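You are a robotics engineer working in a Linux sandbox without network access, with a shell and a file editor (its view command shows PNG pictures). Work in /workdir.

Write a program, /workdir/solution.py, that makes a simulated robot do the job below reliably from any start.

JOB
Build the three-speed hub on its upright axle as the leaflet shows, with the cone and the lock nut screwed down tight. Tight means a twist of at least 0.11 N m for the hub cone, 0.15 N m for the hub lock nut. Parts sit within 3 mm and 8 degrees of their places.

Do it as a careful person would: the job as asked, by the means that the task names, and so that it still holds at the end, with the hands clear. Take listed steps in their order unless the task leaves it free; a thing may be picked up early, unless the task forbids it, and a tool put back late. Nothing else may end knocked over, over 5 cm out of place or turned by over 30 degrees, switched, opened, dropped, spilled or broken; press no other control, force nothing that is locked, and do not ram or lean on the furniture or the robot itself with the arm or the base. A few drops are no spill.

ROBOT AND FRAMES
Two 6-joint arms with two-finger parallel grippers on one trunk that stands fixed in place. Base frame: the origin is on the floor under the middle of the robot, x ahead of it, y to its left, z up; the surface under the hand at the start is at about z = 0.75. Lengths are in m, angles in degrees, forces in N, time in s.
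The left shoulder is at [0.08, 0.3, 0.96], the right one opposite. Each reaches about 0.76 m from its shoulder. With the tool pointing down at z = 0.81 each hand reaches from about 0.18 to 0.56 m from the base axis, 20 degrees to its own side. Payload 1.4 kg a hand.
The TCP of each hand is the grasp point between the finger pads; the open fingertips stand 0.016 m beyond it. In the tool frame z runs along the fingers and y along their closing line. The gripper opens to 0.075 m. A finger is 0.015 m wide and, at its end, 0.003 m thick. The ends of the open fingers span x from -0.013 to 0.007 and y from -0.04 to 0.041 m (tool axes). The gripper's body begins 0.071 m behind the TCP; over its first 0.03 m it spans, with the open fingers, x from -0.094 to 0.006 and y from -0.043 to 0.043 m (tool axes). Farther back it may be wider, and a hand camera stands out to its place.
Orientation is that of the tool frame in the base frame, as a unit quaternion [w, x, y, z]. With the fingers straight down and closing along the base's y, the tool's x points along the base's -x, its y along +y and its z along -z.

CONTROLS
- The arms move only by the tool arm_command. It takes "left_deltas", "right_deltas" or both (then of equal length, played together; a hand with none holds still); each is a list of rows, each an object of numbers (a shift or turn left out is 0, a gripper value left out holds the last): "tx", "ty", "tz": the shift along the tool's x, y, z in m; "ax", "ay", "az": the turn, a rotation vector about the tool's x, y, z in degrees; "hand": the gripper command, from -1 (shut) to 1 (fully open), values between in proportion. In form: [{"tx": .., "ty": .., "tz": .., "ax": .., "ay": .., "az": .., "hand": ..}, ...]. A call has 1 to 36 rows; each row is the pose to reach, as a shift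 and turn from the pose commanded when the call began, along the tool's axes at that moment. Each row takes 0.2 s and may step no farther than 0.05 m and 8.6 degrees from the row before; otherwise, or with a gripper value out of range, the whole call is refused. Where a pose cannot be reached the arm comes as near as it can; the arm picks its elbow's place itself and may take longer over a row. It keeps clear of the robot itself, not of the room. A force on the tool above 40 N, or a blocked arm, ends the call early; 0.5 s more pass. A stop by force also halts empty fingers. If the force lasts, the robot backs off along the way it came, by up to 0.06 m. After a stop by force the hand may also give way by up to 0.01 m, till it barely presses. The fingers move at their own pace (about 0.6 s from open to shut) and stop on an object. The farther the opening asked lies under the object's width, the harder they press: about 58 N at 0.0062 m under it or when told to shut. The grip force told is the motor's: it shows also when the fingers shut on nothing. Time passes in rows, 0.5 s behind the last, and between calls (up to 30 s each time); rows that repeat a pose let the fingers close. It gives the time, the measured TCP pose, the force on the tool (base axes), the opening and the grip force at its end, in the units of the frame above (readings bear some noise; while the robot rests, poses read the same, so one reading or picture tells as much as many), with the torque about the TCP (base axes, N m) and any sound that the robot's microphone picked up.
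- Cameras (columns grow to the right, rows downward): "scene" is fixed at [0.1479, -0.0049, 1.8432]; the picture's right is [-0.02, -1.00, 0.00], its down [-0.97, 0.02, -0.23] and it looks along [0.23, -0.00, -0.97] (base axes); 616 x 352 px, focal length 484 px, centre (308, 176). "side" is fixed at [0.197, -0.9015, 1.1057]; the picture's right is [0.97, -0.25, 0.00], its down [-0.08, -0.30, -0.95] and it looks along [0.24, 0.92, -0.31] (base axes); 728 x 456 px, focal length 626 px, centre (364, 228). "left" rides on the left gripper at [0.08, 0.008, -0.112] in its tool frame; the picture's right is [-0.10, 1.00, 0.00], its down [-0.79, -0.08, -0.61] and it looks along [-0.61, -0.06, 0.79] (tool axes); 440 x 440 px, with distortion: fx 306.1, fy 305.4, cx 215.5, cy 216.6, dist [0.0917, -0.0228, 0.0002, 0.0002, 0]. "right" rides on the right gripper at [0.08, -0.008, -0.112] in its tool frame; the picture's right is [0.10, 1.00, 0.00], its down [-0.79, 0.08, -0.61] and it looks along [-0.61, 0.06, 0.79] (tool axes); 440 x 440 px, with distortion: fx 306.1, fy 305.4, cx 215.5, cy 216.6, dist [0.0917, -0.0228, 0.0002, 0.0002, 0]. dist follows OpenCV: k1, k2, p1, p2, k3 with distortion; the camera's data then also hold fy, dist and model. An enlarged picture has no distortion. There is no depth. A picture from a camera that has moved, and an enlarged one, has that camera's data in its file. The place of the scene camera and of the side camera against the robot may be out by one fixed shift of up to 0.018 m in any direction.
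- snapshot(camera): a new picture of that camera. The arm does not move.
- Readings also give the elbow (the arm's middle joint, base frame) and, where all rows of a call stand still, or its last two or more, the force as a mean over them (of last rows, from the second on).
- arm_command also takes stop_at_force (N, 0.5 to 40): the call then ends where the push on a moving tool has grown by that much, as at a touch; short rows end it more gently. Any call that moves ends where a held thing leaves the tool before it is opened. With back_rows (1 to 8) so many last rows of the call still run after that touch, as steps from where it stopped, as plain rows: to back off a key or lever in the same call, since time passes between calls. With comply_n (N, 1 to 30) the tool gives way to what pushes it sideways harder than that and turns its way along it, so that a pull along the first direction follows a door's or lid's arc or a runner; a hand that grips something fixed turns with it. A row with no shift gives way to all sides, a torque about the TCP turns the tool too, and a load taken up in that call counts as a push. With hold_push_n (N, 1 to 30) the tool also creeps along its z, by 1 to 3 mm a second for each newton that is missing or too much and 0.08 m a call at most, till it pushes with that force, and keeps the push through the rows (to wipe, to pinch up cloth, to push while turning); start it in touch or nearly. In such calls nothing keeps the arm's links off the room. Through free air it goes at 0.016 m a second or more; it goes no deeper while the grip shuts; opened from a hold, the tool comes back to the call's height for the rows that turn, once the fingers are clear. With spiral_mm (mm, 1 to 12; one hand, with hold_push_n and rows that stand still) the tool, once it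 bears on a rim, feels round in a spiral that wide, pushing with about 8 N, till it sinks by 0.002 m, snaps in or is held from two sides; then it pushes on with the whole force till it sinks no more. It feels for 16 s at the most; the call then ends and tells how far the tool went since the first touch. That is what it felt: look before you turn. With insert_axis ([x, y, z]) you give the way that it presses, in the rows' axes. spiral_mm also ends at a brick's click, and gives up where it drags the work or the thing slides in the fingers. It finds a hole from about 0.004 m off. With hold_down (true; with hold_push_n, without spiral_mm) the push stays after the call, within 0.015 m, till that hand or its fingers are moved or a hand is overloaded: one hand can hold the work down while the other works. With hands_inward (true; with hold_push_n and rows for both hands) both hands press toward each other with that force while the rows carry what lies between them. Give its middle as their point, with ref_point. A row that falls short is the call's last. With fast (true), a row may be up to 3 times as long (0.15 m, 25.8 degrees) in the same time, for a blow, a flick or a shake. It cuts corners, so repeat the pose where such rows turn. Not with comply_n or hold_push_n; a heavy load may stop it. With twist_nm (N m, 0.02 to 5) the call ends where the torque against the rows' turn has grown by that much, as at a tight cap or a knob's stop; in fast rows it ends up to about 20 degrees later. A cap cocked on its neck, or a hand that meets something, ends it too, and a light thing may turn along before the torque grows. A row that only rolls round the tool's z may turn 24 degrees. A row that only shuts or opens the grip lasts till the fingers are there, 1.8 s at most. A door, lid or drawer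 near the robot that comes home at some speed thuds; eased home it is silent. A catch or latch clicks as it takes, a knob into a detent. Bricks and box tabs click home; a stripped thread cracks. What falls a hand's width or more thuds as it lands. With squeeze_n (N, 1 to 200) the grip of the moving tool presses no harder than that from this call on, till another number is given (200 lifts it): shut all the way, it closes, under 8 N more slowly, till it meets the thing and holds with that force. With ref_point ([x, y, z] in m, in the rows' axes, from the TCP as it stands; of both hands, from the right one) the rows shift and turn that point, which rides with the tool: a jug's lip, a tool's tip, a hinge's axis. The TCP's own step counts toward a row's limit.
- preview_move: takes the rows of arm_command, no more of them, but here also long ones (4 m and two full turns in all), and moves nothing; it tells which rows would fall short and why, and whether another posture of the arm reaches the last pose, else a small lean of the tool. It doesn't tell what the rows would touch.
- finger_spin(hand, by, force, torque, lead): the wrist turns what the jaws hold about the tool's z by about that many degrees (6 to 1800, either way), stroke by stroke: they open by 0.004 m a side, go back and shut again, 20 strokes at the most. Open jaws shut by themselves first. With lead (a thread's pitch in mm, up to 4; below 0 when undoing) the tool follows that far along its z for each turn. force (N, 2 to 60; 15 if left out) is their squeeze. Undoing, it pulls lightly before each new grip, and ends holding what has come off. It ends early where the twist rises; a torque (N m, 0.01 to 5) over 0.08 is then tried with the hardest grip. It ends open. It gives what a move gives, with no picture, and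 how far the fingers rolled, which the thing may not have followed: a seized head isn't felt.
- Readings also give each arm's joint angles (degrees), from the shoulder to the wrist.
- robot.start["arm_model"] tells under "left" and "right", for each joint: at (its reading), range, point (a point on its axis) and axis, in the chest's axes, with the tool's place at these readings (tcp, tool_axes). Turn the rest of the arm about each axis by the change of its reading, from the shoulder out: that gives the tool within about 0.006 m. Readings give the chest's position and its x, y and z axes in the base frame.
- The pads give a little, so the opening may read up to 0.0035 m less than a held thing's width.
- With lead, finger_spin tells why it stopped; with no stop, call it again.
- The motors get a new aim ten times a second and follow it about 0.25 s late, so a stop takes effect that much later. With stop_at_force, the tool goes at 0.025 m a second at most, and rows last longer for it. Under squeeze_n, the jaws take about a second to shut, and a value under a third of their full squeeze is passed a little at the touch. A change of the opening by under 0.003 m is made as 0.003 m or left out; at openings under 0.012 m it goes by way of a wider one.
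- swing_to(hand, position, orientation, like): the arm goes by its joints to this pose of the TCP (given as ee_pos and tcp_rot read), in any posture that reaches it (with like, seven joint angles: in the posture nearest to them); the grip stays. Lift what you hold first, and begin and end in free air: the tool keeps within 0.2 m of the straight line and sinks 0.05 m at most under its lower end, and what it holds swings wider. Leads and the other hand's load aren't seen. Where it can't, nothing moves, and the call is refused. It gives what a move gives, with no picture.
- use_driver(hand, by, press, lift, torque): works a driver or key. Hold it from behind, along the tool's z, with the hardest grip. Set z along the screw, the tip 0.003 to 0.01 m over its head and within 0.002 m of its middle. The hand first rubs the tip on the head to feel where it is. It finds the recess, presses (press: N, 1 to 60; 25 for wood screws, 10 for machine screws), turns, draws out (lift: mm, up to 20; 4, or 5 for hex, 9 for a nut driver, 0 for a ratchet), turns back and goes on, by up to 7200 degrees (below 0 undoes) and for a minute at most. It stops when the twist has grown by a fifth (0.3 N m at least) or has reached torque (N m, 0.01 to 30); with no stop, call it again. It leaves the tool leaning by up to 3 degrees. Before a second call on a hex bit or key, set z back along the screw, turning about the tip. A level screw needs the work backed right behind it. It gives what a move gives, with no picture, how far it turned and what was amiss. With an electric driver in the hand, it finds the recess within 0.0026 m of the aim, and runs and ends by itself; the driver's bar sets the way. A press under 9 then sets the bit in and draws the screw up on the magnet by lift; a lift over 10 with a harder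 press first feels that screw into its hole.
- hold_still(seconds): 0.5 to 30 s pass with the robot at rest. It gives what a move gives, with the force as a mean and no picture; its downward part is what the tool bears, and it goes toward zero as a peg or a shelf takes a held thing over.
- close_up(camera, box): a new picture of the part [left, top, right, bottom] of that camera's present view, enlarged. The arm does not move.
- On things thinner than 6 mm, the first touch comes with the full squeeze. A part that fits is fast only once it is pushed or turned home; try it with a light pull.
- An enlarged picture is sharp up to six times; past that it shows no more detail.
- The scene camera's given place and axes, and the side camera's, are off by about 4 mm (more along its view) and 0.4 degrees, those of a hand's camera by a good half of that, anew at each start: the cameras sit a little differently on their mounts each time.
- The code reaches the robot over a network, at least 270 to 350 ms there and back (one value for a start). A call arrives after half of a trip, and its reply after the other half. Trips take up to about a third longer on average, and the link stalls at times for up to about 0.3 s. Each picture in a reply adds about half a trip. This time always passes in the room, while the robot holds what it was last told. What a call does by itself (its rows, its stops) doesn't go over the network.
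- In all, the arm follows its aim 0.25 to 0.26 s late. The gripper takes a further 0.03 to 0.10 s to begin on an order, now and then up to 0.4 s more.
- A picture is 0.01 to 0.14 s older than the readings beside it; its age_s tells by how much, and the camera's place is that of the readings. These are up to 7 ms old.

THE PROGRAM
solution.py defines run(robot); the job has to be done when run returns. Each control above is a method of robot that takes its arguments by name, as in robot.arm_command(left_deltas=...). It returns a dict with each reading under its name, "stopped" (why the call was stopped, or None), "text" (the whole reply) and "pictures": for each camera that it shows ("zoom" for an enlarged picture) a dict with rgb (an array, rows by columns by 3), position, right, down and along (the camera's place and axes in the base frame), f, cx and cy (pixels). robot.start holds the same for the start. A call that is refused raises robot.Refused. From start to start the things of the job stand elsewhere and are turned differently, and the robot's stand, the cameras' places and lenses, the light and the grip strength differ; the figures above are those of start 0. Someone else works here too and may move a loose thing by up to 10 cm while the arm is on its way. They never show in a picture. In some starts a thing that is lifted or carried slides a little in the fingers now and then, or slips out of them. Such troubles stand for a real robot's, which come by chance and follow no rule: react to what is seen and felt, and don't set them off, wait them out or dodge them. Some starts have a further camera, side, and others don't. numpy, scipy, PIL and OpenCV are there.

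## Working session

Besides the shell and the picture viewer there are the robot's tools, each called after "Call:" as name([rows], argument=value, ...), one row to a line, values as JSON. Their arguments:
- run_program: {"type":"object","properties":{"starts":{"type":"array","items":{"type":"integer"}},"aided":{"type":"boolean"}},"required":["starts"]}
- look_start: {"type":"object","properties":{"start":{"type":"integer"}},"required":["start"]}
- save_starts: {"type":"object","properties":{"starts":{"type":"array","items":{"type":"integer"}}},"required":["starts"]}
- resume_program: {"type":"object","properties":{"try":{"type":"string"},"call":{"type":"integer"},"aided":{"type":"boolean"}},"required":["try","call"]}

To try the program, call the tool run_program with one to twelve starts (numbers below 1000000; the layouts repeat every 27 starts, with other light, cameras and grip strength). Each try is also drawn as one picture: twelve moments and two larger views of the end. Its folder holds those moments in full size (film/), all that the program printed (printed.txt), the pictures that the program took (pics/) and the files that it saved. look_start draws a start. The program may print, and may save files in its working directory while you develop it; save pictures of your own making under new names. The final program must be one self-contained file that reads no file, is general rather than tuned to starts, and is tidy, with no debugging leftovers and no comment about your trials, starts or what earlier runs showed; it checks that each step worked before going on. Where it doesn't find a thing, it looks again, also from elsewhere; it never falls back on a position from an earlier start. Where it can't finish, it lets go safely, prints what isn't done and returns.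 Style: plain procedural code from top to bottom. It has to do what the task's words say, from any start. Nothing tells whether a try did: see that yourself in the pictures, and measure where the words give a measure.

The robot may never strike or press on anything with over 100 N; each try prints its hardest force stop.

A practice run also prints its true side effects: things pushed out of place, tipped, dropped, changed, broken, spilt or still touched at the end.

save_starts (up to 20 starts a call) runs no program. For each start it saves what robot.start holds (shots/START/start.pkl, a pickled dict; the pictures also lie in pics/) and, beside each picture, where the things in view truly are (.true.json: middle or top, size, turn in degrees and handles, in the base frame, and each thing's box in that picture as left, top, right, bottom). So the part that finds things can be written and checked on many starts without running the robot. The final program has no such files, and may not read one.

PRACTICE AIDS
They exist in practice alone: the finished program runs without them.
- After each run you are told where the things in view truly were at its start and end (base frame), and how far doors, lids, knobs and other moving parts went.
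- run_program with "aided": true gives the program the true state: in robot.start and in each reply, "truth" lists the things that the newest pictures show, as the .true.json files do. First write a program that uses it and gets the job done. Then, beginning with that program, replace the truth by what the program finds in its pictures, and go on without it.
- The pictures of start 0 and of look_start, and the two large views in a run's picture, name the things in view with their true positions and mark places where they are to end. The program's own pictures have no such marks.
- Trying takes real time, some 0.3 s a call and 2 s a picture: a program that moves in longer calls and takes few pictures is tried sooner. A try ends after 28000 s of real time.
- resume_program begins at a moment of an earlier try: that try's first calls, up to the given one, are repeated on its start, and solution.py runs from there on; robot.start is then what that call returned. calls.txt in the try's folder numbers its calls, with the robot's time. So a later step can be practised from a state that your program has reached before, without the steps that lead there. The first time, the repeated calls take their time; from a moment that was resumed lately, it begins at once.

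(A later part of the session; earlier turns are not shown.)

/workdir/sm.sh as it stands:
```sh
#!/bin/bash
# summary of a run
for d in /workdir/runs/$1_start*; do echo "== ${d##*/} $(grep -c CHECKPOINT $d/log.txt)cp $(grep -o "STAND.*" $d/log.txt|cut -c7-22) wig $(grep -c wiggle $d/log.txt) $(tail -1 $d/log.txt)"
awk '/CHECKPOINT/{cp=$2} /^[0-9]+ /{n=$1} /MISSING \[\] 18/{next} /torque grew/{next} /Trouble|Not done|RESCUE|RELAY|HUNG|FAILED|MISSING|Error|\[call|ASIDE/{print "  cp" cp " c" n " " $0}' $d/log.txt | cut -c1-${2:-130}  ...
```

```bash
cd /workdir; f=runs/022_start0/log.txt; [ -f $f ] || f=runs/022_start0/printed.txt; grep -E "TRY|stroke|heard| hub " $f | cut -c1-150 | sed 's/; the commanded.*//' | head -70
```

```text
1260 1934 hub hub cone [-0.18 0.12 130.05 0.88 77.28] [0.07 -0.62 0.08] [0.53 0.56]
1263 1937 hub hub cone [-0.09 0.03 130.66 1.87 77.27] [-0.12 0.19 -0.25] [0.54 0.6]
TRY hub cone 16 0.15 112.21610978541176 52.21610978541176
1267 1945 stroke -58.64 [-0.1, 0.09, 0.27] [6.9, 5.0, 1.5] 23.9 [-0.98 -2.31 -0.68 0.16 0.53 1.26] None
1269 1947 hub hub cone [-0.01 0.01 130.46 1.4 18.63] [0.86 0.94 -0.32] [0.55 0.56]
TRY hub cone 16 0.2 112.21610978541176 52.21610978541176
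1273 1957 stroke -56.66 [0.07, -0.15, 0.06] [-4.4, -3.2, -3.8] 23.2 [0. 0. 0. 0. 0. 0.] stopped in row 8 (right hand): the torque grew by the amount a
1275 1958 hub hub cone [-0.02 0.09 130.31 1.16 -38.02] [0.89 0.76 -0.1] [0.54 0.55]
TRY hub cone 35 0.2 112.21610978541176 52.21610978541176
1278 1964 stroke -16.08 [0.06, -0.15, -0.11] [-2.9, -1.7, -1.1] 22.9 [0. 0. 0. 0. 0. 0.] stopped in row 3 (right hand): the torque grew by the amount 
1280 1966 hub hub cone [-0.18 0.13 130.04 1.12 -54.1] [-0.25 -0.02 -0.08] [0.56 0.56]
TRY hub cone 35 0.3 112.21610978541176 52.21610978541176
1285 1974 stroke -16.88 [-0.03, 0.02, -0.04] [-2.5, -1.2, -1.8] 22.9 [0. 0. 0. 0. 0. 0.] stopped in row 4 (right hand): the torque grew by the amount 
1287 1975 hub hub cone [-0.16 0.1 130.05 1.19 -70.98] [-0.54 0.46 0.28] [0.55 0.59]
TRY hub cone 35 0.3 112.21610978541176 52.21610978541176
1291 1982 stroke -16.83 [0.0, 0.03, -0.09] [-2.9, -1.8, 0.1] 22.9 [0. 0. 0. 0. 0. 0.] stopped in row 3 (right hand): the torque grew by the amount ask
1298 1996 hub lock nut [-0.1 0.29 150.61 0.39 137.87] [-0.03 -0.68 -0.44] [0.86 0.61]
1301 1999 hub lock nut [-0.11 0.22 150.58 0.19 137.81] [-0.12 -0.88 0.12] [0.87 0.57]
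TRY lock nut 25 0.2 77.81469038243549 -37.971350650232594
1307 2011 stroke -115.84 [0.18, -0.04, 0.11] [-4.6, -7.6, 0.7] 16.4 [0.5 -1.9 -2.08 -0.23 -0.08 0.07] None
1309 2013 hub lock nut [0.09 -0.11 150.34 0.16 21.73] [1.06 -0.8 -0.24] [0.87 0.59]
TRY lock nut 25 0.2 81.73396208981204 -37.971350650232594
1314 2026 stroke -119.49 [0.18, 0.06, 0.1] [2.3, 1.6, 1.5] 16.1 [1.89 -1.69 1.11 -0.09 -0.36 0.14] None
1316 2028 hub lock nut [0.12 -0.16 149.92 0.39 -97.67] [1.27 -0.81 -0.17] [0.82 0.65]
TRY lock nut 25 0.2 82.33367898351774 -37.66632101648226
1319 2040 stroke -119.4 [0.11, 0.17, 0.12] [3.3, 1.5, 0.6] 16.4 [2.38 -1.44 0.94 -0.06 -0.35 0.33] None
1321 2041 hub lock nut [0.11 -0.14 149.62 0.3 142.89] [1.13 -0.62 -0.2] [0.86 0.63]
TRY lock nut 25 0.2 82.89121656341231 -37.108783436587686
1324 2053 stroke -119.79 [0.0, -0.02, 0.05] [-3.8, -4.5, -2.3] 16.4 [1.65 -1.42 0.49 0.03 -0.23 0.15] None
1326 2054 hub lock nut [0.14 -0.09 149.38 0.17 23.28] [1.23 -0.89 -0.34] [0.81 0.69]
TRY lock nut 25 0.2 83.28450521390616 -36.71549478609384
1330 2067 stroke -120.15 [0.14, -0.07, 0.06] [-4.3, -6.2, -0.3] 16.4 [1.63 -1.71 0.72 0.06 -0.33 0.04] None
1332 2068 hub lock nut [0.14 -0.07 149.05 0.33 -95.91] [1.36 -0.81 -0.3] [0.8 0.69]
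TRY lock nut 25 0.2 84.09461368374137 -35.90538631625863
1335 2080 stroke -120.02 [0.07, 0.06, 0.09] [2.9, 1.1, 0.3] 16.1 [2.78 -1.91 0.43 -0.09 -0.37 -0.07] None
1337 2081 hub lock nut [0.15 -0.05 148.74 0.29 144.68] [1.33 -0.73 -0.05] [0.8 0.66]
TRY lock nut 25 0.2 84.677187455785 -35.322812544215
1340 2093 stroke -119.94 [0.01, 0.2, 0.04] [6.6, 5.5, 2.6] 16.4 [1.93 -1.47 1.36 0.01 -0.34 0.11] None
1342 2095 hub lock nut [0.14 -0.06 148.44 0.15 25.09] [1.28 -0.64 -0.18] [0.8 0.65]
TRY lock nut 25 0.2 85.09064742516891 -34.90935257483109
1345 2108 stroke -67.85 [0.07, -0.04, -0.09] [1.4, 1.9, 1.5] 16.1 [0. 0. 0. 0. 0. 0.] stopped in row 10 (right hand): the torque grew by the amount as
1347 2109 hub lock nut [0.25 0.03 148.11 0.4 -43.26] [0.76 0.07 0.32] [0.8 0.69]
TRY lock nut 25 0.2 76.73973412588019 16.73973412588019
1350 2115 stroke -5.95 [0.01, -0.12, -0.14] [-4.0, -2.0, -1.9] 16.1 [0. 0. 0. 0. 0. 0.] stopped in row 3 (right hand): the torque grew by the amount a
1352 2117 hub lock nut [0.06 0.23 148.18 0.08 -49.54] [-0.09 0.64 0.13] [0.86 0.67]
TRY lock nut 35 0.3 70.46360849566382 10.46360849566382
1358 2125 stroke -19.26 [0.03, 0.02, -0.1] [-1.8, -2.6, -2.6] 16.1 [0. 0. 0. 0. 0. 0.] stopped in row 4 (right hand): the torque grew by the amount as
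1360 2127 hub lock nut [0.12 0.14 148.14 0.04 -68.62] [0.57 0.73 0.01] [0.88 0.69]
TRY lock nut 35 0.3 111.3755500990472 51.3755500990472
1364 2134 stroke -6.55 [0.08, -0.11, -0.11] [-3.5, -2.0, -2.6] 16.1 [0. 0. 0. 0. 0. 0.] stopped in row 3 (right hand): the torque grew by the amount a
1366 2136 hub lock nut [-0.03 0.24 148.16 0.35 -75.51] [-0.5 -0.25 -0.05] [0.89 0.62]
TRY lock nut 50 0.5 104.49020494159156 44.49020494159156
1369 2142 stroke -30.16 [0.04, 0.03, 0.01] [-1.4, -1.1, -1.3] 16.1 [0. 0. 0. 0. 0. 0.] stopped in row 5 (right hand): the torque grew by the amount as
1371 2144 hub lock nut [0.04 0.22 148.04 0.13 -105.28] [0.22 0.37 0.1] [0.86 0.71]
TRY lock nut 58 0.8 74.724610523149 14.724610523148996
1374 2152 stroke -55.82 [0.11, -0.03, 0.66] [-0.2, -4.0, -0.3] 16.4 [-0.3 -0.04 -0.01 -1.08 -0.37 3.93] None
1376 2154 hub lock nut [0.23 0.08 147.81 0.37 -158.42] [0.42 0.56 0.16] [0.86 0.69]
TRY lock nut 58 1.2 81.57697752543389 21.57697752543389
1380 2163 stroke -60.03 [0.08, -0.05, 0.09] [3.1, 0.8, 1.7] 16.1 [4.62 2.28 1.47 0.32 -1. 0.24] None
1387 2178 hub hub cone [-0.01 0.12 129.85 0.62 -87.81] [-0.31 0.14 -0.54] [0.52 0.67]
1390 2181 hub hub cone [-0.28 0.2 129.38 0.85 -87.82] [0.39 -0.82 0.42] [0.51 0.62]
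TRY hub cone 58 0.5 111.78996865022718 51.78996865022718
1393 2186 stroke -16.58 [0.12, -0.08, 0.0] [-2.0, -1.2, -1.3] 22.9 [0. 0. 0. 0. 0. 0.] stopped in row 4 (right hand): the torque grew by the amount as
1395 2188 hub hub cone [-0.17 0.18 129.51 0.94 -104.39] [-0.15 -0.1 0.31] [0.54 0.64]
TRY hub cone 58 0.8 111.78996865022718 51.78996865022718
1399 2196 stroke -56.62 [-0.05, 0.03, 0.7] [-2.7, -3.1, -1.2] 22.9 [3.68 3.44 0.85 0.33 -0.7 3.11] None
1401 2198 hub hub cone [-0.05 0.05 129.99 1.12 -161.01] [0.78 1.48 -0.41] [0.52 0.65]
TRY hub cone 58 0 111.78996865022718 71.78996865022718
1405 2205 stroke -37.46 [0.07, -0.01, 0.47] [-2.5, -2.9, -0.4] 23.6 [0.46 3.62 1.06 0.48 -0.29 2.37] None
```

Call:
run_program(starts=[324,325,326,330,342,346,348,349,376,401,417,420])

```text
start 324: the program ran to its end; ended at 2471 s after 1622 calls; force stops 0; side effects: none; picture: runs/045_start324/film.png
truly, at the start (base frame, m): large hub ball cage middle [0.436, -0.236, 0.753], turned 66.0 degrees; sprocket driver middle [0.301, 0.285, 0.762], turned -131.0 degrees; brass ball ring middle [0.556, 0.297, 0.756], turned 57.0 degrees; red clutch spring middle [0.268, 0.03, 0.754], turned 122.0 degrees; sliding clutch middle [0.412, 0.287, 0.754], turned 44.0 degrees; planet carrier middle [0.233, -0.069, 0.764], turned 62.0 degrees; toothed gear ring middle [0.235, -0.295, 0.771], turned -39.0 degrees; pawl plate middle [0.338, -0.043, 0.759], turned -170.0 degrees; hub shell middle [0.467, -0.361, 0.792], turned -130.0 degrees; small hub ball cage middle [0.38, -0.239, 0.753], turned 103.0 degrees; green axle spacer middle [0.386, -0.397, 0.754], turned 79.0 degrees; planet gear middle [0.323, 0.028, 0.756], turned 55.0 degrees; planet gear middle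 [0.461, -0.018, 0.756], turned 50.0 degrees; planet gear middle [0.501, 0.117, 0.756], turned 83.0 degrees; blue pawl middle [0.289, -0.393, 0.755], turned 96.0 degrees; blue pawl middle [0.289, -0.09, 0.755], turned 168.0 degrees
truly, at the end (base frame, m): large hub ball cage middle [0.395, -0.055, 0.782], turned 104.0 degrees; sprocket driver middle [0.395, -0.055, 0.793], turned 156.0 degrees; brass ball ring middle [0.395, -0.055, 0.795], turned 62.0 degrees; red clutch spring middle [0.395, -0.055, 0.81], turned 175.0 degrees; sliding clutch middle [0.395, -0.055, 0.819], turned -52.0 degrees; planet carrier middle [0.395, -0.055, 0.836], turned 85.0 degrees; toothed gear ring middle [0.395, -0.055, 0.822], turned -132.0 degrees; pawl plate middle [0.395, -0.055, 0.851], turned -35.0 degrees; hub shell middle [0.395, -0.055, 0.835], turned -113.0 degrees; small hub ball cage middle [0.395, -0.055, 0.876], turned 103.0 degrees; green axle spacer middle [0.395, -0.055, 0.895], turned 105.0 degrees; planet gear middle [0.403, -0.043, 0.837], turned -21.0 degrees; planet gear middle [0.4, -0.068, 0.837], turned -142.0 degrees; planet gear middle [0.381, -0.053, 0.837], turned 95.0 degrees; blue pawl middle [0.41, -0.059, 0.855], turned -31.0 degrees; blue pawl middle [0.379, -0.051, 0.855], turned 146.0 degrees

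start 325: the program ran to its end; ended at 2525 s after 1610 calls; force stops 0; side effects: none; picture: runs/045_start325/film.png
truly, at the start (base frame, m): large hub ball cage middle [0.229, 0.26, 0.753], turned -20.0 degrees; sprocket driver middle [0.463, 0.133, 0.762], turned 166.0 degrees; brass ball ring middle [0.33, 0.386, 0.756], turned 57.0 degrees; red clutch spring middle [0.591, 0.263, 0.754], turned 163.0 degrees; sliding clutch middle [0.502, -0.035, 0.754], turned -65.0 degrees; planet carrier middle [0.396, 0.297, 0.764], turned 58.0 degrees; toothed gear ring middle [0.294, 0.108, 0.771], turned -141.0 degrees; pawl plate middle [0.519, -0.356, 0.759], turned 11.0 degrees; hub shell middle [0.334, -0.277, 0.792], turned 92.0 degrees; small hub ball cage middle [0.451, -0.165, 0.753], turned -147.0 degrees; green axle spacer middle [0.327, -0.382, 0.754], turned -96.0 degrees; planet gear middle [0.301, -0.204, 0.756], turned 33.0 degrees; planet gear middle [0.41, -0.072, 0.756], turned 57.0 degrees; planet gear middle [0.507, 0.334, 0.756], turned 39.0 degrees; blue pawl middle [0.403, 0.023, 0.755], turned 11.0 degrees; blue pawl middle [0.515, -0.265, 0.755], turned 7.0 degrees
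truly, at the end (base frame, m): large hub ball cage middle [0.445, -0.005, 0.782], turned 61.0 degrees; sprocket driver middle [0.445, -0.005, 0.793], turned 171.0 degrees; brass ball ring middle [0.445, -0.005, 0.795], turned -7.0 degrees; red clutch spring middle [0.445, -0.005, 0.81], turned 135.0 degrees; sliding clutch middle [0.445, -0.005, 0.819], turned -99.0 degrees; planet carrier middle [0.445, -0.005, 0.836], turned 31.0 degrees; toothed gear ring middle [0.445, -0.005, 0.822], turned 178.0 degrees; pawl plate middle [0.445, -0.005, 0.851], turned 152.0 degrees; hub shell middle [0.445, -0.005, 0.835], turned 120.0 degrees; small hub ball cage middle [0.445, -0.005, 0.876], turned -149.0 degrees; green axle spacer middle [0.445, -0.005, 0.895], turned -30.0 degrees; planet gear middle [0.459, -0.005, 0.837], turned -83.0 degrees; planet gear middle [0.438, -0.017, 0.837], turned 76.0 degrees; planet gear middle [0.438, 0.008, 0.837], turned -25.0 degrees; blue pawl middle [0.461, -0.007, 0.855], turned -24.0 degrees; blue pawl middle [0.429, -0.002, 0.855], turned 153.0 degrees

start 326: the program ran to its end; ended at 635 s after 478 calls; force stops 0; side effects: none; picture: runs/045_start326/film.png
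truly, at the start (base frame, m): large hub ball cage middle [0.449, 0.323, 0.753], turned 81.0 degrees; sprocket driver middle [0.466, 0.151, 0.762], turned 60.0 degrees; brass ball ring middle [0.311, 0.34, 0.756], turned -134.0 degrees; red clutch spring middle [0.26, 0.01, 0.754], turned -167.0 degrees; sliding clutch middle [0.495, 0.445, 0.754], turned 40.0 degrees; planet carrier middle [0.201, 0.113, 0.764], turned -23.0 degrees; toothed gear ring middle [0.379, 0.134, 0.771], turned 19.0 degrees; pawl plate middle [0.538, -0.295, 0.759], turned 126.0 degrees; hub shell middle [0.229, -0.261, 0.792], turned 158.0 degrees; small hub ball cage middle [0.276, -0.132, 0.753], turned 40.0 degrees; green axle spacer middle [0.327, 0.045, 0.754], turned 78.0 degrees; planet gear middle [0.346, 0.21, 0.756], turned -87.0 degrees; planet gear middle [0.378, 0.357, 0.756], turned -24.0 degrees; planet gear middle [0.446, 0.368, 0.756], turned -172.0 degrees; blue pawl middle [0.318, -0.267, 0.755], turned 140.0 degrees; blue pawl middle [0.323, -0.1, 0.755], turned -112.0 degrees
truly, at the end (base frame, m): large hub ball cage middle [0.395, 0.045, 0.782], turned 72.0 degrees; sprocket driver middle [0.395, 0.045, 0.793], turned 69.0 degrees; brass ball ring middle [0.395, 0.045, 0.795], turned 159.0 degrees; red clutch spring middle [0.395, 0.045, 0.81], turned 126.0 degrees; sliding clutch middle [0.395, 0.045, 0.819], turned -8.0 degrees; planet carrier middle [0.201, 0.113, 0.764], turned -23.0 degrees; toothed gear ring middle [0.379, 0.134, 0.771], turned 19.0 degrees; pawl plate middle [0.538, -0.295, 0.759], turned 126.0 degrees; hub shell middle [0.229, -0.261, 0.792], turned 158.0 degrees; small hub ball cage middle [0.276, -0.132, 0.753], turned 40.0 degrees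; green axle spacer middle [0.327, 0.045, 0.754], turned 78.0 degrees; planet gear middle [0.346, 0.21, 0.756], turned -87.0 degrees; planet gear middle [0.378, 0.357, 0.756], turned -24.0 degrees; planet gear middle [0.446, 0.368, 0.756], turned -172.0 degrees; blue pawl middle [0.318, -0.267, 0.755], turned 140.0 degrees; blue pawl middle [0.323, -0.1, 0.755], turned -112.0 degrees

start 330: the program ran to its end; ended at 2175 s after 1291 calls; force stops 0; side effects: none; picture: runs/045_start330/film.png
truly, at the start (base frame, m): large hub ball cage middle [0.432, 0.305, 0.753], turned -77.0 degrees; sprocket driver middle [0.313, 0.014, 0.762], turned 10.0 degrees; brass ball ring middle [0.366, 0.253, 0.756], turned 87.0 degrees; red clutch spring middle [0.284, 0.392, 0.754], turned 100.0 degrees; sliding clutch middle [0.286, 0.185, 0.754], turned 147.0 degrees; planet carrier middle [0.32, 0.108, 0.764], turned 111.0 degrees; toothed gear ring middle [0.411, -0.172, 0.771], turned -1.0 degrees; pawl plate middle [0.402, -0.332, 0.759], turned 14.0 degrees; hub shell middle [0.519, -0.002, 0.792], turned -135.0 degrees; small hub ball cage middle [0.348, -0.259, 0.753], turned 180.0 degrees; green axle spacer middle [0.567, -0.221, 0.754], turned -161.0 degrees; planet gear middle [0.403, -0.067, 0.756], turned -25.0 degrees; planet gear middle [0.443, 0.14, 0.756], turned 110.0 degrees; blue pawl middle [0.408, -0.117, 0.755], turned -121.0 degrees; blue pawl middle [0.486, -0.425, 0.755], turned 84.0 degrees; hub cone middle [0.512, -0.229, 0.755], turned -158.0 degrees
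truly, at the end (base frame, m): large hub ball cage middle [0.445, -0.005, 0.782], turned -95.0 degrees; sprocket driver middle [0.445, -0.005, 0.793], turned 44.0 degrees; brass ball ring middle [0.445, -0.005, 0.795], turned 80.0 degrees; red clutch spring middle [0.445, -0.005, 0.81], turned 20.0 degrees; sliding clutch middle [0.445, -0.005, 0.819], turned 23.0 degrees; planet carrier middle [0.445, -0.005, 0.836], turned -168.0 degrees; toothed gear ring middle [0.446, -0.005, 0.822], turned -10.0 degrees; pawl plate middle [0.445, -0.005, 0.851], turned -169.0 degrees; hub shell middle [0.445, -0.005, 0.835], turned -178.0 degrees; small hub ball cage middle [0.445, -0.005, 0.876], turned -176.0 degrees; green axle spacer middle [0.445, -0.005, 0.895], turned -154.0 degrees; planet gear middle [0.456, 0.005, 0.837], turned 156.0 degrees; planet gear middle [0.449, -0.019, 0.837], turned 54.0 degrees; planet gear middle [0.432, -0.001, 0.837], turned 112.0 degrees; blue pawl middle [0.459, 0.004, 0.855], turned 13.0 degrees; blue pawl middle [0.431, -0.013, 0.855], turned -169.0 degrees

start 342: the program ran to its end; ended at 2388 s after 1442 calls; force stops 0; side effects: none; picture: runs/045_start342/film.png
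truly, at the start (base frame, m): large hub ball cage middle [0.608, 0.103, 0.753], turned 44.0 degrees; sprocket driver middle [0.575, 0.323, 0.762], turned -20.0 degrees; brass ball ring middle [0.463, 0.412, 0.756], turned -146.0 degrees; red clutch spring middle [0.344, 0.193, 0.754], turned -179.0 degrees; sliding clutch middle [0.494, 0.241, 0.754], turned 46.0 degrees; planet carrier middle [0.685, 0.387, 0.764], turned 128.0 degrees; toothed gear ring middle [0.409, 0.137, 0.771], turned 145.0 degrees; pawl plate middle [0.387, 0.275, 0.759], turned -159.0 degrees; hub shell middle [0.433, -0.222, 0.792], turned 77.0 degrees; small hub ball cage middle [0.525, -0.029, 0.753], turned 9.0 degrees; green axle spacer middle [0.599, -0.21, 0.754], turned 161.0 degrees; planet gear middle [0.618, 0.253, 0.756], turned -144.0 degrees; planet gear middle [0.448, 0.077, 0.756], turned 84.0 degrees; blue pawl middle [0.563, -0.051, 0.755], turned -60.0 degrees; blue pawl middle [0.435, -0.06, 0.755], turned -65.0 degrees; hub cone middle [0.526, 0.167, 0.755], turned -84.0 degrees
truly, at the end (base frame, m): large hub ball cage middle [0.495, 0.095, 0.782], turned 59.0 degrees; sprocket driver middle [0.495, 0.095, 0.793], turned -41.0 degrees; brass ball ring middle [0.494, 0.095, 0.795], turned 176.0 degrees; red clutch spring middle [0.495, 0.095, 0.81], turned -162.0 degrees; sliding clutch middle [0.495, 0.095, 0.819], turned 34.0 degrees; planet carrier middle [0.495, 0.095, 0.836], turned 146.0 degrees; toothed gear ring middle [0.494, 0.094, 0.822], turned 151.0 degrees; pawl plate middle [0.494, 0.094, 0.851], turned 26.0 degrees; hub shell middle [0.495, 0.095, 0.835], turned 104.0 degrees; small hub ball cage middle [0.495, 0.095, 0.876], turned 28.0 degrees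; green axle spacer middle [0.496, 0.095, 0.895], turned -180.0 degrees; planet gear middle [0.509, 0.094, 0.837], turned 35.0 degrees; planet gear middle [0.488, 0.107, 0.837], turned 8.0 degrees; planet gear middle [0.487, 0.083, 0.837], turned 158.0 degrees; blue pawl middle [0.482, 0.083, 0.855], turned -156.0 degrees; blue pawl middle [0.506, 0.105, 0.855], turned 30.0 degrees

start 346: the program ran to its end; ended at 2280 s after 1489 calls; force stops 0; side effects: none; picture: runs/045_start346/film.png
truly, at the start (base frame, m): large hub ball cage middle [0.43, -0.136, 0.753], turned 38.0 degrees; sprocket driver middle [0.306, 0.203, 0.762], turned 38.0 degrees; brass ball ring middle [0.458, 0.25, 0.756], turned -106.0 degrees; red clutch spring middle [0.375, -0.137, 0.754], turned 144.0 degrees; sliding clutch middle [0.505, -0.057, 0.754], turned 61.0 degrees; planet carrier middle [0.343, 0.364, 0.764], turned -44.0 degrees; toothed gear ring middle [0.54, -0.348, 0.771], turned 29.0 degrees; pawl plate middle [0.395, 0.155, 0.759], turned 165.0 degrees; hub shell middle [0.561, -0.447, 0.792], turned 52.0 degrees; small hub ball cage middle [0.519, -0.199, 0.753], turned -120.0 degrees; green axle spacer middle [0.472, -0.372, 0.754], turned 133.0 degrees; planet gear middle [0.505, -0.106, 0.756], turned 180.0 degrees; planet gear middle [0.429, 0.1, 0.756], turned -96.0 degrees; blue pawl middle [0.277, -0.001, 0.755], turned 4.0 degrees; hub cone middle [0.443, -0.256, 0.755], turned 23.0 degrees; hub lock nut middle [0.274, -0.162, 0.754], turned -159.0 degrees
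truly, at the end (base frame, m): large hub ball cage middle [0.445, -0.055, 0.782], turned -18.0 degrees; sprocket driver middle [0.445, -0.055, 0.793], turned 71.0 degrees; brass ball ring middle [0.445, -0.055, 0.795], turned -176.0 degrees; red clutch spring middle [0.445, -0.055, 0.81], turned 131.0 degrees; sliding clutch middle [0.445, -0.055, 0.819], turned -163.0 degrees; planet carrier middle [0.445, -0.055, 0.836], turned -28.0 degrees; toothed gear ring middle [0.445, -0.055, 0.822], turned 52.0 degrees; pawl plate middle [0.445, -0.055, 0.851], turned -29.0 degrees; hub shell middle [0.445, -0.055, 0.835], turned 87.0 degrees; small hub ball cage middle [0.445, -0.055, 0.876], turned -117.0 degrees; green axle spacer middle [0.445, -0.055, 0.895], turned 154.0 degrees; planet gear middle [0.452, -0.042, 0.837], turned 23.0 degrees; planet gear middle [0.431, -0.056, 0.837], turned 48.0 degrees; planet gear middle [0.453, -0.067, 0.837], turned -26.0 degrees; blue pawl middle [0.429, -0.053, 0.855], turned 151.0 degrees; blue pawl middle [0.461, -0.058, 0.855], turned -27.0 degrees

start 348: the program ran to its end; ended at 2545 s after 1551 calls; force stops 0; side effects: none; picture: runs/045_start348/film.png
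truly, at the start (base frame, m): large hub ball cage middle [0.511, 0.121, 0.753], turned 101.0 degrees; sprocket driver middle [0.433, 0.319, 0.762], turned -176.0 degrees; brass ball ring middle [0.501, 0.416, 0.756], turned -12.0 degrees; red clutch spring middle [0.314, 0.116, 0.754], turned 154.0 degrees; sliding clutch middle [0.295, 0.356, 0.754], turned -32.0 degrees; planet carrier middle [0.428, 0.06, 0.764], turned 156.0 degrees; toothed gear ring middle [0.483, -0.288, 0.771], turned -52.0 degrees; pawl plate middle [0.602, 0.085, 0.759], turned 91.0 degrees; hub shell middle [0.669, -0.277, 0.792], turned 64.0 degrees; small hub ball cage middle [0.354, -0.019, 0.753], turned -115.0 degrees; green axle spacer middle [0.506, -0.057, 0.754], turned -100.0 degrees; planet gear middle [0.367, 0.279, 0.756], turned -80.0 degrees; planet gear middle [0.596, 0.18, 0.756], turned -136.0 degrees; planet gear middle [0.573, 0.326, 0.756], turned -120.0 degrees; blue pawl middle [0.54, 0.062, 0.755], turned 155.0 degrees; blue pawl middle [0.372, 0.035, 0.755], turned 170.0 degrees
truly, at the end (base frame, m): large hub ball cage middle [0.495, 0.045, 0.782], turned 168.0 degrees; sprocket driver middle [0.495, 0.045, 0.793], turned 156.0 degrees; red clutch spring middle [0.495, 0.045, 0.81], turned 120.0 degrees; sliding clutch middle [0.495, 0.045, 0.819], turned -168.0 degrees; planet carrier middle [0.495, 0.045, 0.836], turned -146.0 degrees; toothed gear ring middle [0.494, 0.045, 0.822], turned -24.0 degrees; pawl plate middle [0.495, 0.045, 0.851], turned -27.0 degrees; hub shell middle [0.495, 0.045, 0.835], turned 93.0 degrees; small hub ball cage middle [0.495, 0.045, 0.876], turned -87.0 degrees; green axle spacer middle [0.495, 0.044, 0.895], turned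 -97.0 degrees; planet gear middle [0.48, 0.044, 0.837], turned -65.0 degrees; planet gear middle [0.501, 0.058, 0.837], turned 121.0 degrees; planet gear middle [0.503, 0.034, 0.837], turned 0.0 degrees; blue pawl middle [0.511, 0.043, 0.855], turned -26.0 degrees; hub cone middle [0.495, 0.045, 0.886], turned 112.0 degrees; hub lock nut middle [0.495, 0.045, 0.903], turned -138.0 degrees

start 349: the program ran to its end; ended at 2617 s after 1614 calls; force stops 0; side effects: none; picture: runs/045_start349/film.png
truly, at the start (base frame, m): large hub ball cage middle [0.359, -0.037, 0.753], turned -5.0 degrees; sprocket driver middle [0.663, 0.341, 0.762], turned 62.0 degrees; brass ball ring middle [0.464, 0.321, 0.756], turned 3.0 degrees; red clutch spring middle [0.36, 0.224, 0.754], turned 28.0 degrees; sliding clutch middle [0.491, -0.063, 0.754], turned -88.0 degrees; planet carrier middle [0.493, 0.097, 0.764], turned 178.0 degrees; toothed gear ring middle [0.511, -0.173, 0.771], turned 29.0 degrees; pawl plate middle [0.619, -0.008, 0.759], turned 54.0 degrees; hub shell middle [0.504, -0.336, 0.792], turned -54.0 degrees; small hub ball cage middle [0.576, -0.198, 0.753], turned 159.0 degrees; green axle spacer middle [0.487, 0.022, 0.754], turned 75.0 degrees; planet gear middle [0.694, 0.121, 0.756], turned -159.0 degrees; planet gear middle [0.361, 0.052, 0.756], turned -135.0 degrees; planet gear middle [0.388, 0.018, 0.756], turned -67.0 degrees; blue pawl middle [0.391, -0.201, 0.755], turned 90.0 degrees; blue pawl middle [0.397, -0.228, 0.755], turned 106.0 degrees
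truly, at the end (base frame, m): large hub ball cage middle [0.545, -0.005, 0.782], turned 22.0 degrees; sprocket driver middle [0.545, -0.005, 0.793], turned 28.0 degrees; brass ball ring middle [0.544, -0.005, 0.795], turned -19.0 degrees; red clutch spring middle [0.545, -0.005, 0.81], turned 10.0 degrees; sliding clutch middle [0.545, -0.005, 0.819], turned -109.0 degrees; planet carrier middle [0.545, -0.005, 0.836], turned 74.0 degrees; toothed gear ring middle [0.545, -0.005, 0.822], turned 52.0 degrees; pawl plate middle [0.545, -0.005, 0.851], turned -165.0 degrees; hub shell middle [0.545, -0.005, 0.835], turned -13.0 degrees; small hub ball cage middle [0.545, -0.005, 0.876], turned 171.0 degrees; green axle spacer middle [0.545, -0.005, 0.895], turned 61.0 degrees; planet gear middle [0.548, -0.019, 0.837], turned -44.0 degrees; planet gear middle [0.556, 0.005, 0.837], turned 123.0 degrees; planet gear middle [0.532, 0.0, 0.837], turned -129.0 degrees; hub cone middle [0.545, -0.005, 0.886], turned -99.0 degrees; hub lock nut middle [0.545, -0.005, 0.903], turned -76.0 degrees

start 376: the program ran to its end; ended at 3068 s after 1851 calls; force stops 0; side effects: none; picture: runs/045_start376/film.png
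truly, at the start (base frame, m): large hub ball cage middle [0.359, -0.037, 0.753], turned -5.0 degrees; sprocket driver middle [0.663, 0.341, 0.762], turned 62.0 degrees; brass ball ring middle [0.464, 0.321, 0.756], turned 3.0 degrees; red clutch spring middle [0.36, 0.224, 0.754], turned 28.0 degrees; sliding clutch middle [0.491, -0.063, 0.754], turned -88.0 degrees; planet carrier middle [0.493, 0.097, 0.764], turned 178.0 degrees; toothed gear ring middle [0.511, -0.173, 0.771], turned 29.0 degrees; pawl plate middle [0.619, -0.008, 0.759], turned 54.0 degrees; hub shell middle [0.504, -0.336, 0.792], turned -54.0 degrees; small hub ball cage middle [0.576, -0.198, 0.753], turned 159.0 degrees; green axle spacer middle [0.487, 0.022, 0.754], turned 75.0 degrees; blue pawl middle [0.391, -0.201, 0.755], turned 90.0 degrees; blue pawl middle [0.397, -0.228, 0.755], turned 106.0 degrees; hub cone middle [0.434, -0.102, 0.755], turned -91.0 degrees; hub lock nut middle [0.632, -0.07, 0.754], turned -31.0 degrees; stabiliser nut middle [0.145, -0.57, 0.754], turned 180.0 degrees
truly, at the end (base frame, m): large hub ball cage middle [0.545, -0.005, 0.782], turned 23.0 degrees; sprocket driver middle [0.545, -0.005, 0.793], turned 44.0 degrees; brass ball ring middle [0.545, -0.005, 0.795], turned -84.0 degrees; red clutch spring middle [0.545, -0.005, 0.81], turned 20.0 degrees; sliding clutch middle [0.545, -0.005, 0.819], turned -43.0 degrees; planet carrier middle [0.545, -0.005, 0.836], turned -156.0 degrees; toothed gear ring middle [0.545, -0.005, 0.822], turned 49.0 degrees; hub shell middle [0.545, -0.005, 0.835], turned -13.0 degrees; small hub ball cage middle [0.545, -0.005, 0.876], turned 169.0 degrees; green axle spacer middle [0.545, -0.005, 0.895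], turned 60.0 degrees; planet gear middle [0.553, 0.007, 0.837], turned 84.0 degrees; hub cone middle [0.545, -0.005, 0.886], turned -99.0 degrees; hub lock nut middle [0.545, -0.005, 0.903], turned -76.0 degrees; stabiliser nut middle [0.145, -0.57, 0.754], turned 180.0 degrees

start 401: the program ran to its end; ended at 2410 s after 1449 calls; force stops 0; side effects: none; picture: runs/045_start401/film.png
truly, at the start (base frame, m): large hub ball cage middle [0.622, 0.083, 0.753], turned 122.0 degrees; sprocket driver middle [0.662, 0.405, 0.762], turned 2.0 degrees; brass ball ring middle [0.546, 0.45, 0.756], turned 117.0 degrees; red clutch spring middle [0.548, -0.007, 0.754], turned -47.0 degrees; sliding clutch middle [0.367, 0.234, 0.754], turned 107.0 degrees; planet carrier middle [0.386, 0.305, 0.764], turned -134.0 degrees; toothed gear ring middle [0.454, 0.207, 0.771], turned -76.0 degrees; pawl plate middle [0.399, 0.002, 0.759], turned -141.0 degrees; hub shell middle [0.527, -0.276, 0.792], turned 7.0 degrees; small hub ball cage middle [0.61, -0.077, 0.753], turned -65.0 degrees; green axle spacer middle [0.448, -0.079, 0.754], turned 22.0 degrees; planet gear middle [0.452, 0.304, 0.756], turned -30.0 degrees; planet gear middle [0.451, 0.123, 0.756], turned -116.0 degrees; blue pawl middle [0.313, 0.021, 0.755], turned 44.0 degrees; blue pawl middle [0.503, 0.032, 0.755], turned 93.0 degrees; hub cone middle [0.591, 0.132, 0.755], turned 108.0 degrees
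truly, at the end (base frame, m): large hub ball cage middle [0.495, 0.095, 0.782], turned 144.0 degrees; sprocket driver middle [0.495, 0.095, 0.793], turned -24.0 degrees; brass ball ring middle [0.494, 0.095, 0.795], turned 83.0 degrees; red clutch spring middle [0.495, 0.095, 0.81], turned -36.0 degrees; sliding clutch middle [0.495, 0.095, 0.819], turned 104.0 degrees; planet carrier middle [0.495, 0.095, 0.836], turned -146.0 degrees; toothed gear ring middle [0.494, 0.095, 0.822], turned -81.0 degrees; pawl plate middle [0.495, 0.095, 0.851], turned -24.0 degrees; hub shell middle [0.495, 0.095, 0.835], turned 48.0 degrees; small hub ball cage middle [0.495, 0.095, 0.876], turned -49.0 degrees; green axle spacer middle [0.495, 0.095, 0.895], turned 46.0 degrees; planet gear middle [0.48, 0.094, 0.837], turned -33.0 degrees; planet gear middle [0.502, 0.083, 0.837], turned 5.0 degrees; planet gear middle [0.501, 0.108, 0.837], turned -15.0 degrees; blue pawl middle [0.511, 0.093, 0.855], turned -25.0 degrees; blue pawl middle [0.478, 0.096, 0.855], turned 156.0 degrees

start 417: the program ran to its end; ended at 1869 s after 1279 calls; force stops 0; side effects: none; picture: runs/045_start417/film.png
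truly, at the start (base frame, m): large hub ball cage middle [0.332, 0.053, 0.753], turned 111.0 degrees; sprocket driver middle [0.294, -0.015, 0.762], turned 5.0 degrees; brass ball ring middle [0.252, 0.181, 0.756], turned 127.0 degrees; red clutch spring middle [0.42, 0.404, 0.754], turned 103.0 degrees; sliding clutch middle [0.264, 0.3, 0.754], turned 85.0 degrees; planet carrier middle [0.434, -0.039, 0.764], turned 91.0 degrees; toothed gear ring middle [0.376, -0.132, 0.771], turned 16.0 degrees; pawl plate middle [0.547, 0.219, 0.759], turned -21.0 degrees; hub shell middle [0.273, -0.255, 0.792], turned 178.0 degrees; small hub ball cage middle [0.376, 0.068, 0.753], turned -172.0 degrees; green axle spacer middle [0.543, 0.151, 0.754], turned 10.0 degrees; planet gear middle [0.331, 0.344, 0.756], turned -42.0 degrees; planet gear middle [0.323, 0.111, 0.756], turned -149.0 degrees; planet gear middle [0.38, 0.129, 0.756], turned 99.0 degrees; blue pawl middle [0.517, -0.08, 0.755], turned 21.0 degrees; blue pawl middle [0.478, -0.361, 0.755], turned -62.0 degrees
truly, at the end (base frame, m): large hub ball cage middle [0.445, 0.095, 0.782], turned 141.0 degrees; sprocket driver middle [0.445, 0.095, 0.793], turned -22.0 degrees; brass ball ring middle [0.446, 0.095, 0.795], turned 128.0 degrees; red clutch spring middle [0.445, 0.095, 0.81], turned 88.0 degrees; sliding clutch middle [0.445, 0.095, 0.819], turned 45.0 degrees; planet carrier middle [0.445, 0.095, 0.836], turned -37.0 degrees; toothed gear ring middle [0.445, 0.094, 0.822], turned 57.0 degrees; pawl plate middle [0.445, 0.094, 0.851], turned -37.0 degrees; hub shell middle [0.273, -0.255, 0.792], turned 178.0 degrees; small hub ball cage middle [0.376, 0.068, 0.753], turned -172.0 degrees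; green axle spacer middle [0.543, 0.151, 0.754], turned 10.0 degrees; planet gear middle [0.431, 0.096, 0.837], turned -92.0 degrees; planet gear middle [0.454, 0.106, 0.837], turned 27.0 degrees; planet gear middle [0.45, 0.082, 0.837], turned -120.0 degrees; blue pawl middle [0.429, 0.099, 0.855], turned 142.0 degrees; blue pawl middle [0.486, -0.366, 0.752], turned -135.0 degrees

start 420: the program ran to its end; ended at 1825 s after 1156 calls; force stops 0; side effects: none; picture: runs/045_start420/film.png
truly, at the start (base frame, m): large hub ball cage middle [0.401, 0.252, 0.753], turned 78.0 degrees; sprocket driver middle [0.525, 0.262, 0.762], turned -45.0 degrees; brass ball ring middle [0.482, 0.412, 0.756], turned -78.0 degrees; red clutch spring middle [0.557, -0.055, 0.754], turned -97.0 degrees; sliding clutch middle [0.441, 0.189, 0.754], turned 161.0 degrees; planet carrier middle [0.26, 0.028, 0.764], turned -176.0 degrees; toothed gear ring middle [0.435, -0.161, 0.771], turned -44.0 degrees; pawl plate middle [0.417, -0.236, 0.759], turned -72.0 degrees; hub shell middle [0.262, -0.071, 0.792], turned 85.0 degrees; small hub ball cage middle [0.494, 0.141, 0.753], turned 75.0 degrees; green axle spacer middle [0.314, 0.073, 0.754], turned 107.0 degrees; planet gear middle [0.348, -0.089, 0.756], turned 98.0 degrees; planet gear middle [0.389, 0.136, 0.756], turned -5.0 degrees; blue pawl middle [0.497, -0.236, 0.755], turned -5.0 degrees; blue pawl middle [0.568, 0.046, 0.755], turned 31.0 degrees; hub cone middle [0.659, -0.344, 0.755], turned 129.0 degrees
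truly, at the end (base frame, m): large hub ball cage middle [0.445, 0.045, 0.782], turned 71.0 degrees; sprocket driver middle [0.445, 0.045, 0.793], turned -53.0 degrees; brass ball ring middle [0.445, 0.045, 0.795], turned -105.0 degrees; sliding clutch middle [0.445, 0.045, 0.819], turned -163.0 degrees; planet carrier middle [0.445, 0.045, 0.836], turned 107.0 degrees; toothed gear ring middle [0.446, 0.045, 0.822], turned -41.0 degrees; pawl plate middle [0.536, 0.009, 0.759], turned 8.0 degrees; hub shell middle [0.262, -0.071, 0.792], turned 85.0 degrees; small hub ball cage middle [0.494, 0.141, 0.753], turned 75.0 degrees; green axle spacer middle [0.314, 0.073, 0.754], turned 107.0 degrees; planet gear middle [0.431, 0.041, 0.837], turned 45.0 degrees; planet gear middle [0.448, 0.059, 0.837], turned -161.0 degrees; blue pawl middle [0.497, -0.236, 0.755], turned -5.0 degrees; blue pawl middle [0.568, 0.046, 0.755], turned 31.0 degrees; hub cone middle [0.659, -0.344, 0.755], turned 129.0 degrees; hub lock nut middle [0.612, -0.26, 0.754], turned -39.0 degrees
```

```bash
cd /workdir; ./sm.sh 045 150 26 | grep -v "RELAY blue pawl.*inf$" | cut -c1-150; for d in runs/045_*; do echo -n "${d##*t} $(tail -2 $d/log.txt | head -1 | cut -c1-22); "; done
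```

```text
== 045_start324 19cp [393.21 -51.48] wig 1 calls 1622 wall 2565 in calls 2196 cpu 196
  cp0 c162 Trouble: the large ball cage does not sit right in the fingers.
== 045_start325 19cp [437.91 -7.89] wig 8 calls 1610 wall 2744 in calls 2383 cpu 192
  cp0 c102 102 142 RESCUE blue pawl right 0 0 4.0 5.4
  cp0 c147 Trouble: the blue pawl does not get down to the table.
  cp4 c491 491 698 RELAY sliding clutch right 10 0 4.0 [340. -67.89] inf
== 045_start326 6cp [392.72 52.68] wig 0 calls 478 wall 680 in calls 390 cpu 116
  cp5 c397    [call 399 arm_command] stopped=None ["right hand out of reach, approached as far as the arm can: row 1 (row 1: the arm would meet the ro
  cp5 c397 Trouble: the right hand met something.
  cp5 c409 409 561 RELAY planet carrier right 40 70 4.0 [420. -147.32] 6.1
  cp5 c409 Trouble: the right arm has no clear way.
     x2
  cp5 c426 426 576 RELAY planet carrier right 40 70 4.0 [400. -167.32] 6.2
  cp5 c426 Trouble: the right arm has no clear way.
     x2
  cp5 c443 443 594 RELAY planet carrier right 40 70 4.0 [420. -167.32] 6.3
  cp5 c443 Trouble: the right arm has no clear way.
     x2
  cp5 c460 460 611 RELAY planet carrier right 40 70 4.0 [440. -147.32] 6.4
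  cp5 c460 Trouble: the right arm has no clear way.
     x2
  cp5 c477 477 628 RELAY planet carrier right 40 70 4.0 [440. -167.32] 6.5
  cp5 c477 Trouble: the right arm has no clear way.
  cp5 c477 Not done: planet carrier, planet gear, planet gear, planet gear, gear ring, pawl plate, blue pawl, blue pawl, hub shell, small ball cage, h
== 045_start330 19cp [449.28 -12.36] wig 2 calls 1291 wall 2448 in calls 2099 cpu 177
  cp5 c389 Trouble: the planet carrier is not where it lay.
== 045_start342 19cp [488.62 107.07] wig 6 calls 1442 wall 2771 in calls 2394 cpu 199
  cp0 c117 117 180 RESCUE lock nut left 10 240 2.5 5.4
  cp0 c117 Trouble: the left arm has no clear way.
  cp0 c120 120 190 RESCUE lock nut left -10 0 2.5 5.4
  cp0 c131    [call 132 arm_command] stopped=None ['left hand out of reach, approached as far as the arm can: row 19 (row 19: joint 4 at its end (1 is
== 045_start346 19cp [439.85 -58.6] wig 2 calls 1489 wall 2432 in calls 2070 cpu 183
  cp0 c108 108 156 RESCUE sliding clutch right 10 270 4.0 0
  cp2 c309 Trouble: the brass ball ring does not sit right in the fingers.
== 045_start348 19cp [492.71 47.3] wig 8 calls 1551 wall 2797 in calls 2408 cpu 205
  cp0 c108 108 164 RESCUE blue pawl left -10 180 4.0 5.4
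== 045_start349 19cp [547.37 -13.07] wig 13 calls 1614 wall 3204 in calls 2782 cpu 231
  cp0 c120 120 178 RESCUE pawl plate right 45 0 4.0 0
  cp0 c123 Trouble: the pawl plate is not where it lay.
== 045_start376 19cp [546.87 -14.76] wig 26 calls 1851 wall 3432 in calls 3017 cpu 231
  cp0 c119 119 183 RESCUE pawl plate right 45 0 4.0 0
  cp2 c399 Trouble: the brass ball ring does not sit right in the fingers.
== 045_start401 19cp [483.36 95.7] wig 4 calls 1449 wall 2770 in calls 2397 cpu 195
  cp9 c629    [call 630 arm_command] stopped=stopped in row 4 (left hand): the held thing left the tool; the commanded pose is now the measured one ['
  cp9 c629 Trouble: the gear ring slipped out of the fingers.
  cp12 c843 Trouble: the blue pawl does not get down to the table.
== 045_start417 13cp [450.28 87.77] wig 4 calls 1279 wall 1853 in calls 1477 cpu 199
  cp2 c326 Trouble: the brass ball ring does not sit right in the fingers.
  cp12 c1066 Trouble: the blue pawl is not where it lay.
  cp12 c1212 Trouble: no blue pawl is to be seen.
     x12
  cp12 c1277 Not done: blue pawl, hub shell, small ball cage, hub cone, green spacer, lock nut.
== 045_start420 11cp [447.57 33.74] wig 1 calls 1156 wall 1740 in calls 1381 cpu 187
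  cp2 c337 Trouble: the brass ball ring does not sit right in the fingers.
  cp10 c902    [call 904 arm_command] stopped=stopped in row 20 (right hand): the held thing left the tool; the commanded pose is now the measured one
  cp10 c902 Trouble: the pawl plate slipped out of the fingers.
  cp10 c1081 Trouble: no pawl plate is to be seen.
     x12
  cp10 c1154 Not done: pawl plate, blue pawl, blue pawl, hub shell, small ball cage, hub cone, green spacer, lock nut.
324 The hub is built and s; 325 The hub is built and s; 326 Not done: planet carri; 330 The hub is built and s; 342 The hub is built and s; 346 The hub is built and s; 348 The hub is built and s; 349 The hub is built and s; 376 The hub is built and s; 401 The hub is built and s; 417 Not done: blue pawl, h; 420 Not done: pawl plate, ; 
```

```bash
cd /workdir; ls; cat sh.sh; wc -l src/*.py
```

```text
chk.py
dev.py
e1.py
e2.py
e3.py
e4.py
e5.py
e6.py
ed.py
fin.py
final.py
lay.py
lg.sh
lib0.py
log.txt
m.png
m2.png
mk.sh
mont.py
pics
runs
sh.sh
shapes0.py
shots
sm.sh
solution.py
src
src_025
src_027
src_030
src_032
src_034
src_040
src_041
st.py
start0
t1.py
t10.py
t11.py
t12.py
t13.py
t14.py
t15.py
t16.py
t17.py
t18.py
t19.py
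t2.py
t20.py
t21.py
t22.py
t23.py
t24.py
t25.py
t26.py
t27.py
t28.py
t29.py
t3.py
t30.py
t31.py
t32.py
t33.py
t34.py
t35.py
t36.py
t37.py
t4.py
t40.py
t41.py
t42.py
t43.py
t44.py
t45.py
t5.py
t50.py
t51.py
t52.py
t53.py
t54.py
t55.py
t56.py
t57.py
t58.py
t59.py
t6.py
t60.py
t61.py
t62.py
t63.py
t64.py
t65.py
t66.py
t67.py
t68.py
t69.py
t7.py
t70.py
t71.py
t72.py
t73.py
t74.py
t75.py
t76.py
t77.py
t78.py
t79.py
t8.py
t80.py
t81.py
t9.py
tidy1.py
tmp
x1.py
x10.py
x11.py
x12.py
x13.py
x2.py
x3.py
x4.py
x5.py
x6.py
x7.py
x8.py
x9.py
zdev.py
show () 
{ 
    awk -v a=$2 -v b=$3 '/^[0-9]+ /{n=$1} n>=a&&n<=b' runs/$1/log.txt | grep -v " steer " | cut -c1-${4:-170}
}
   221 src/a_geom.py
    80 src/b_parts.py
   211 src/c_vision.py
   239 src/d_arm.py
   131 src/e_room.py
   105 src/f_survey.py
   300 src/g_search.py
   252 src/h_plan.py
   541 src/i_handle.py
   274 src/k_main.py
  2354 total
```

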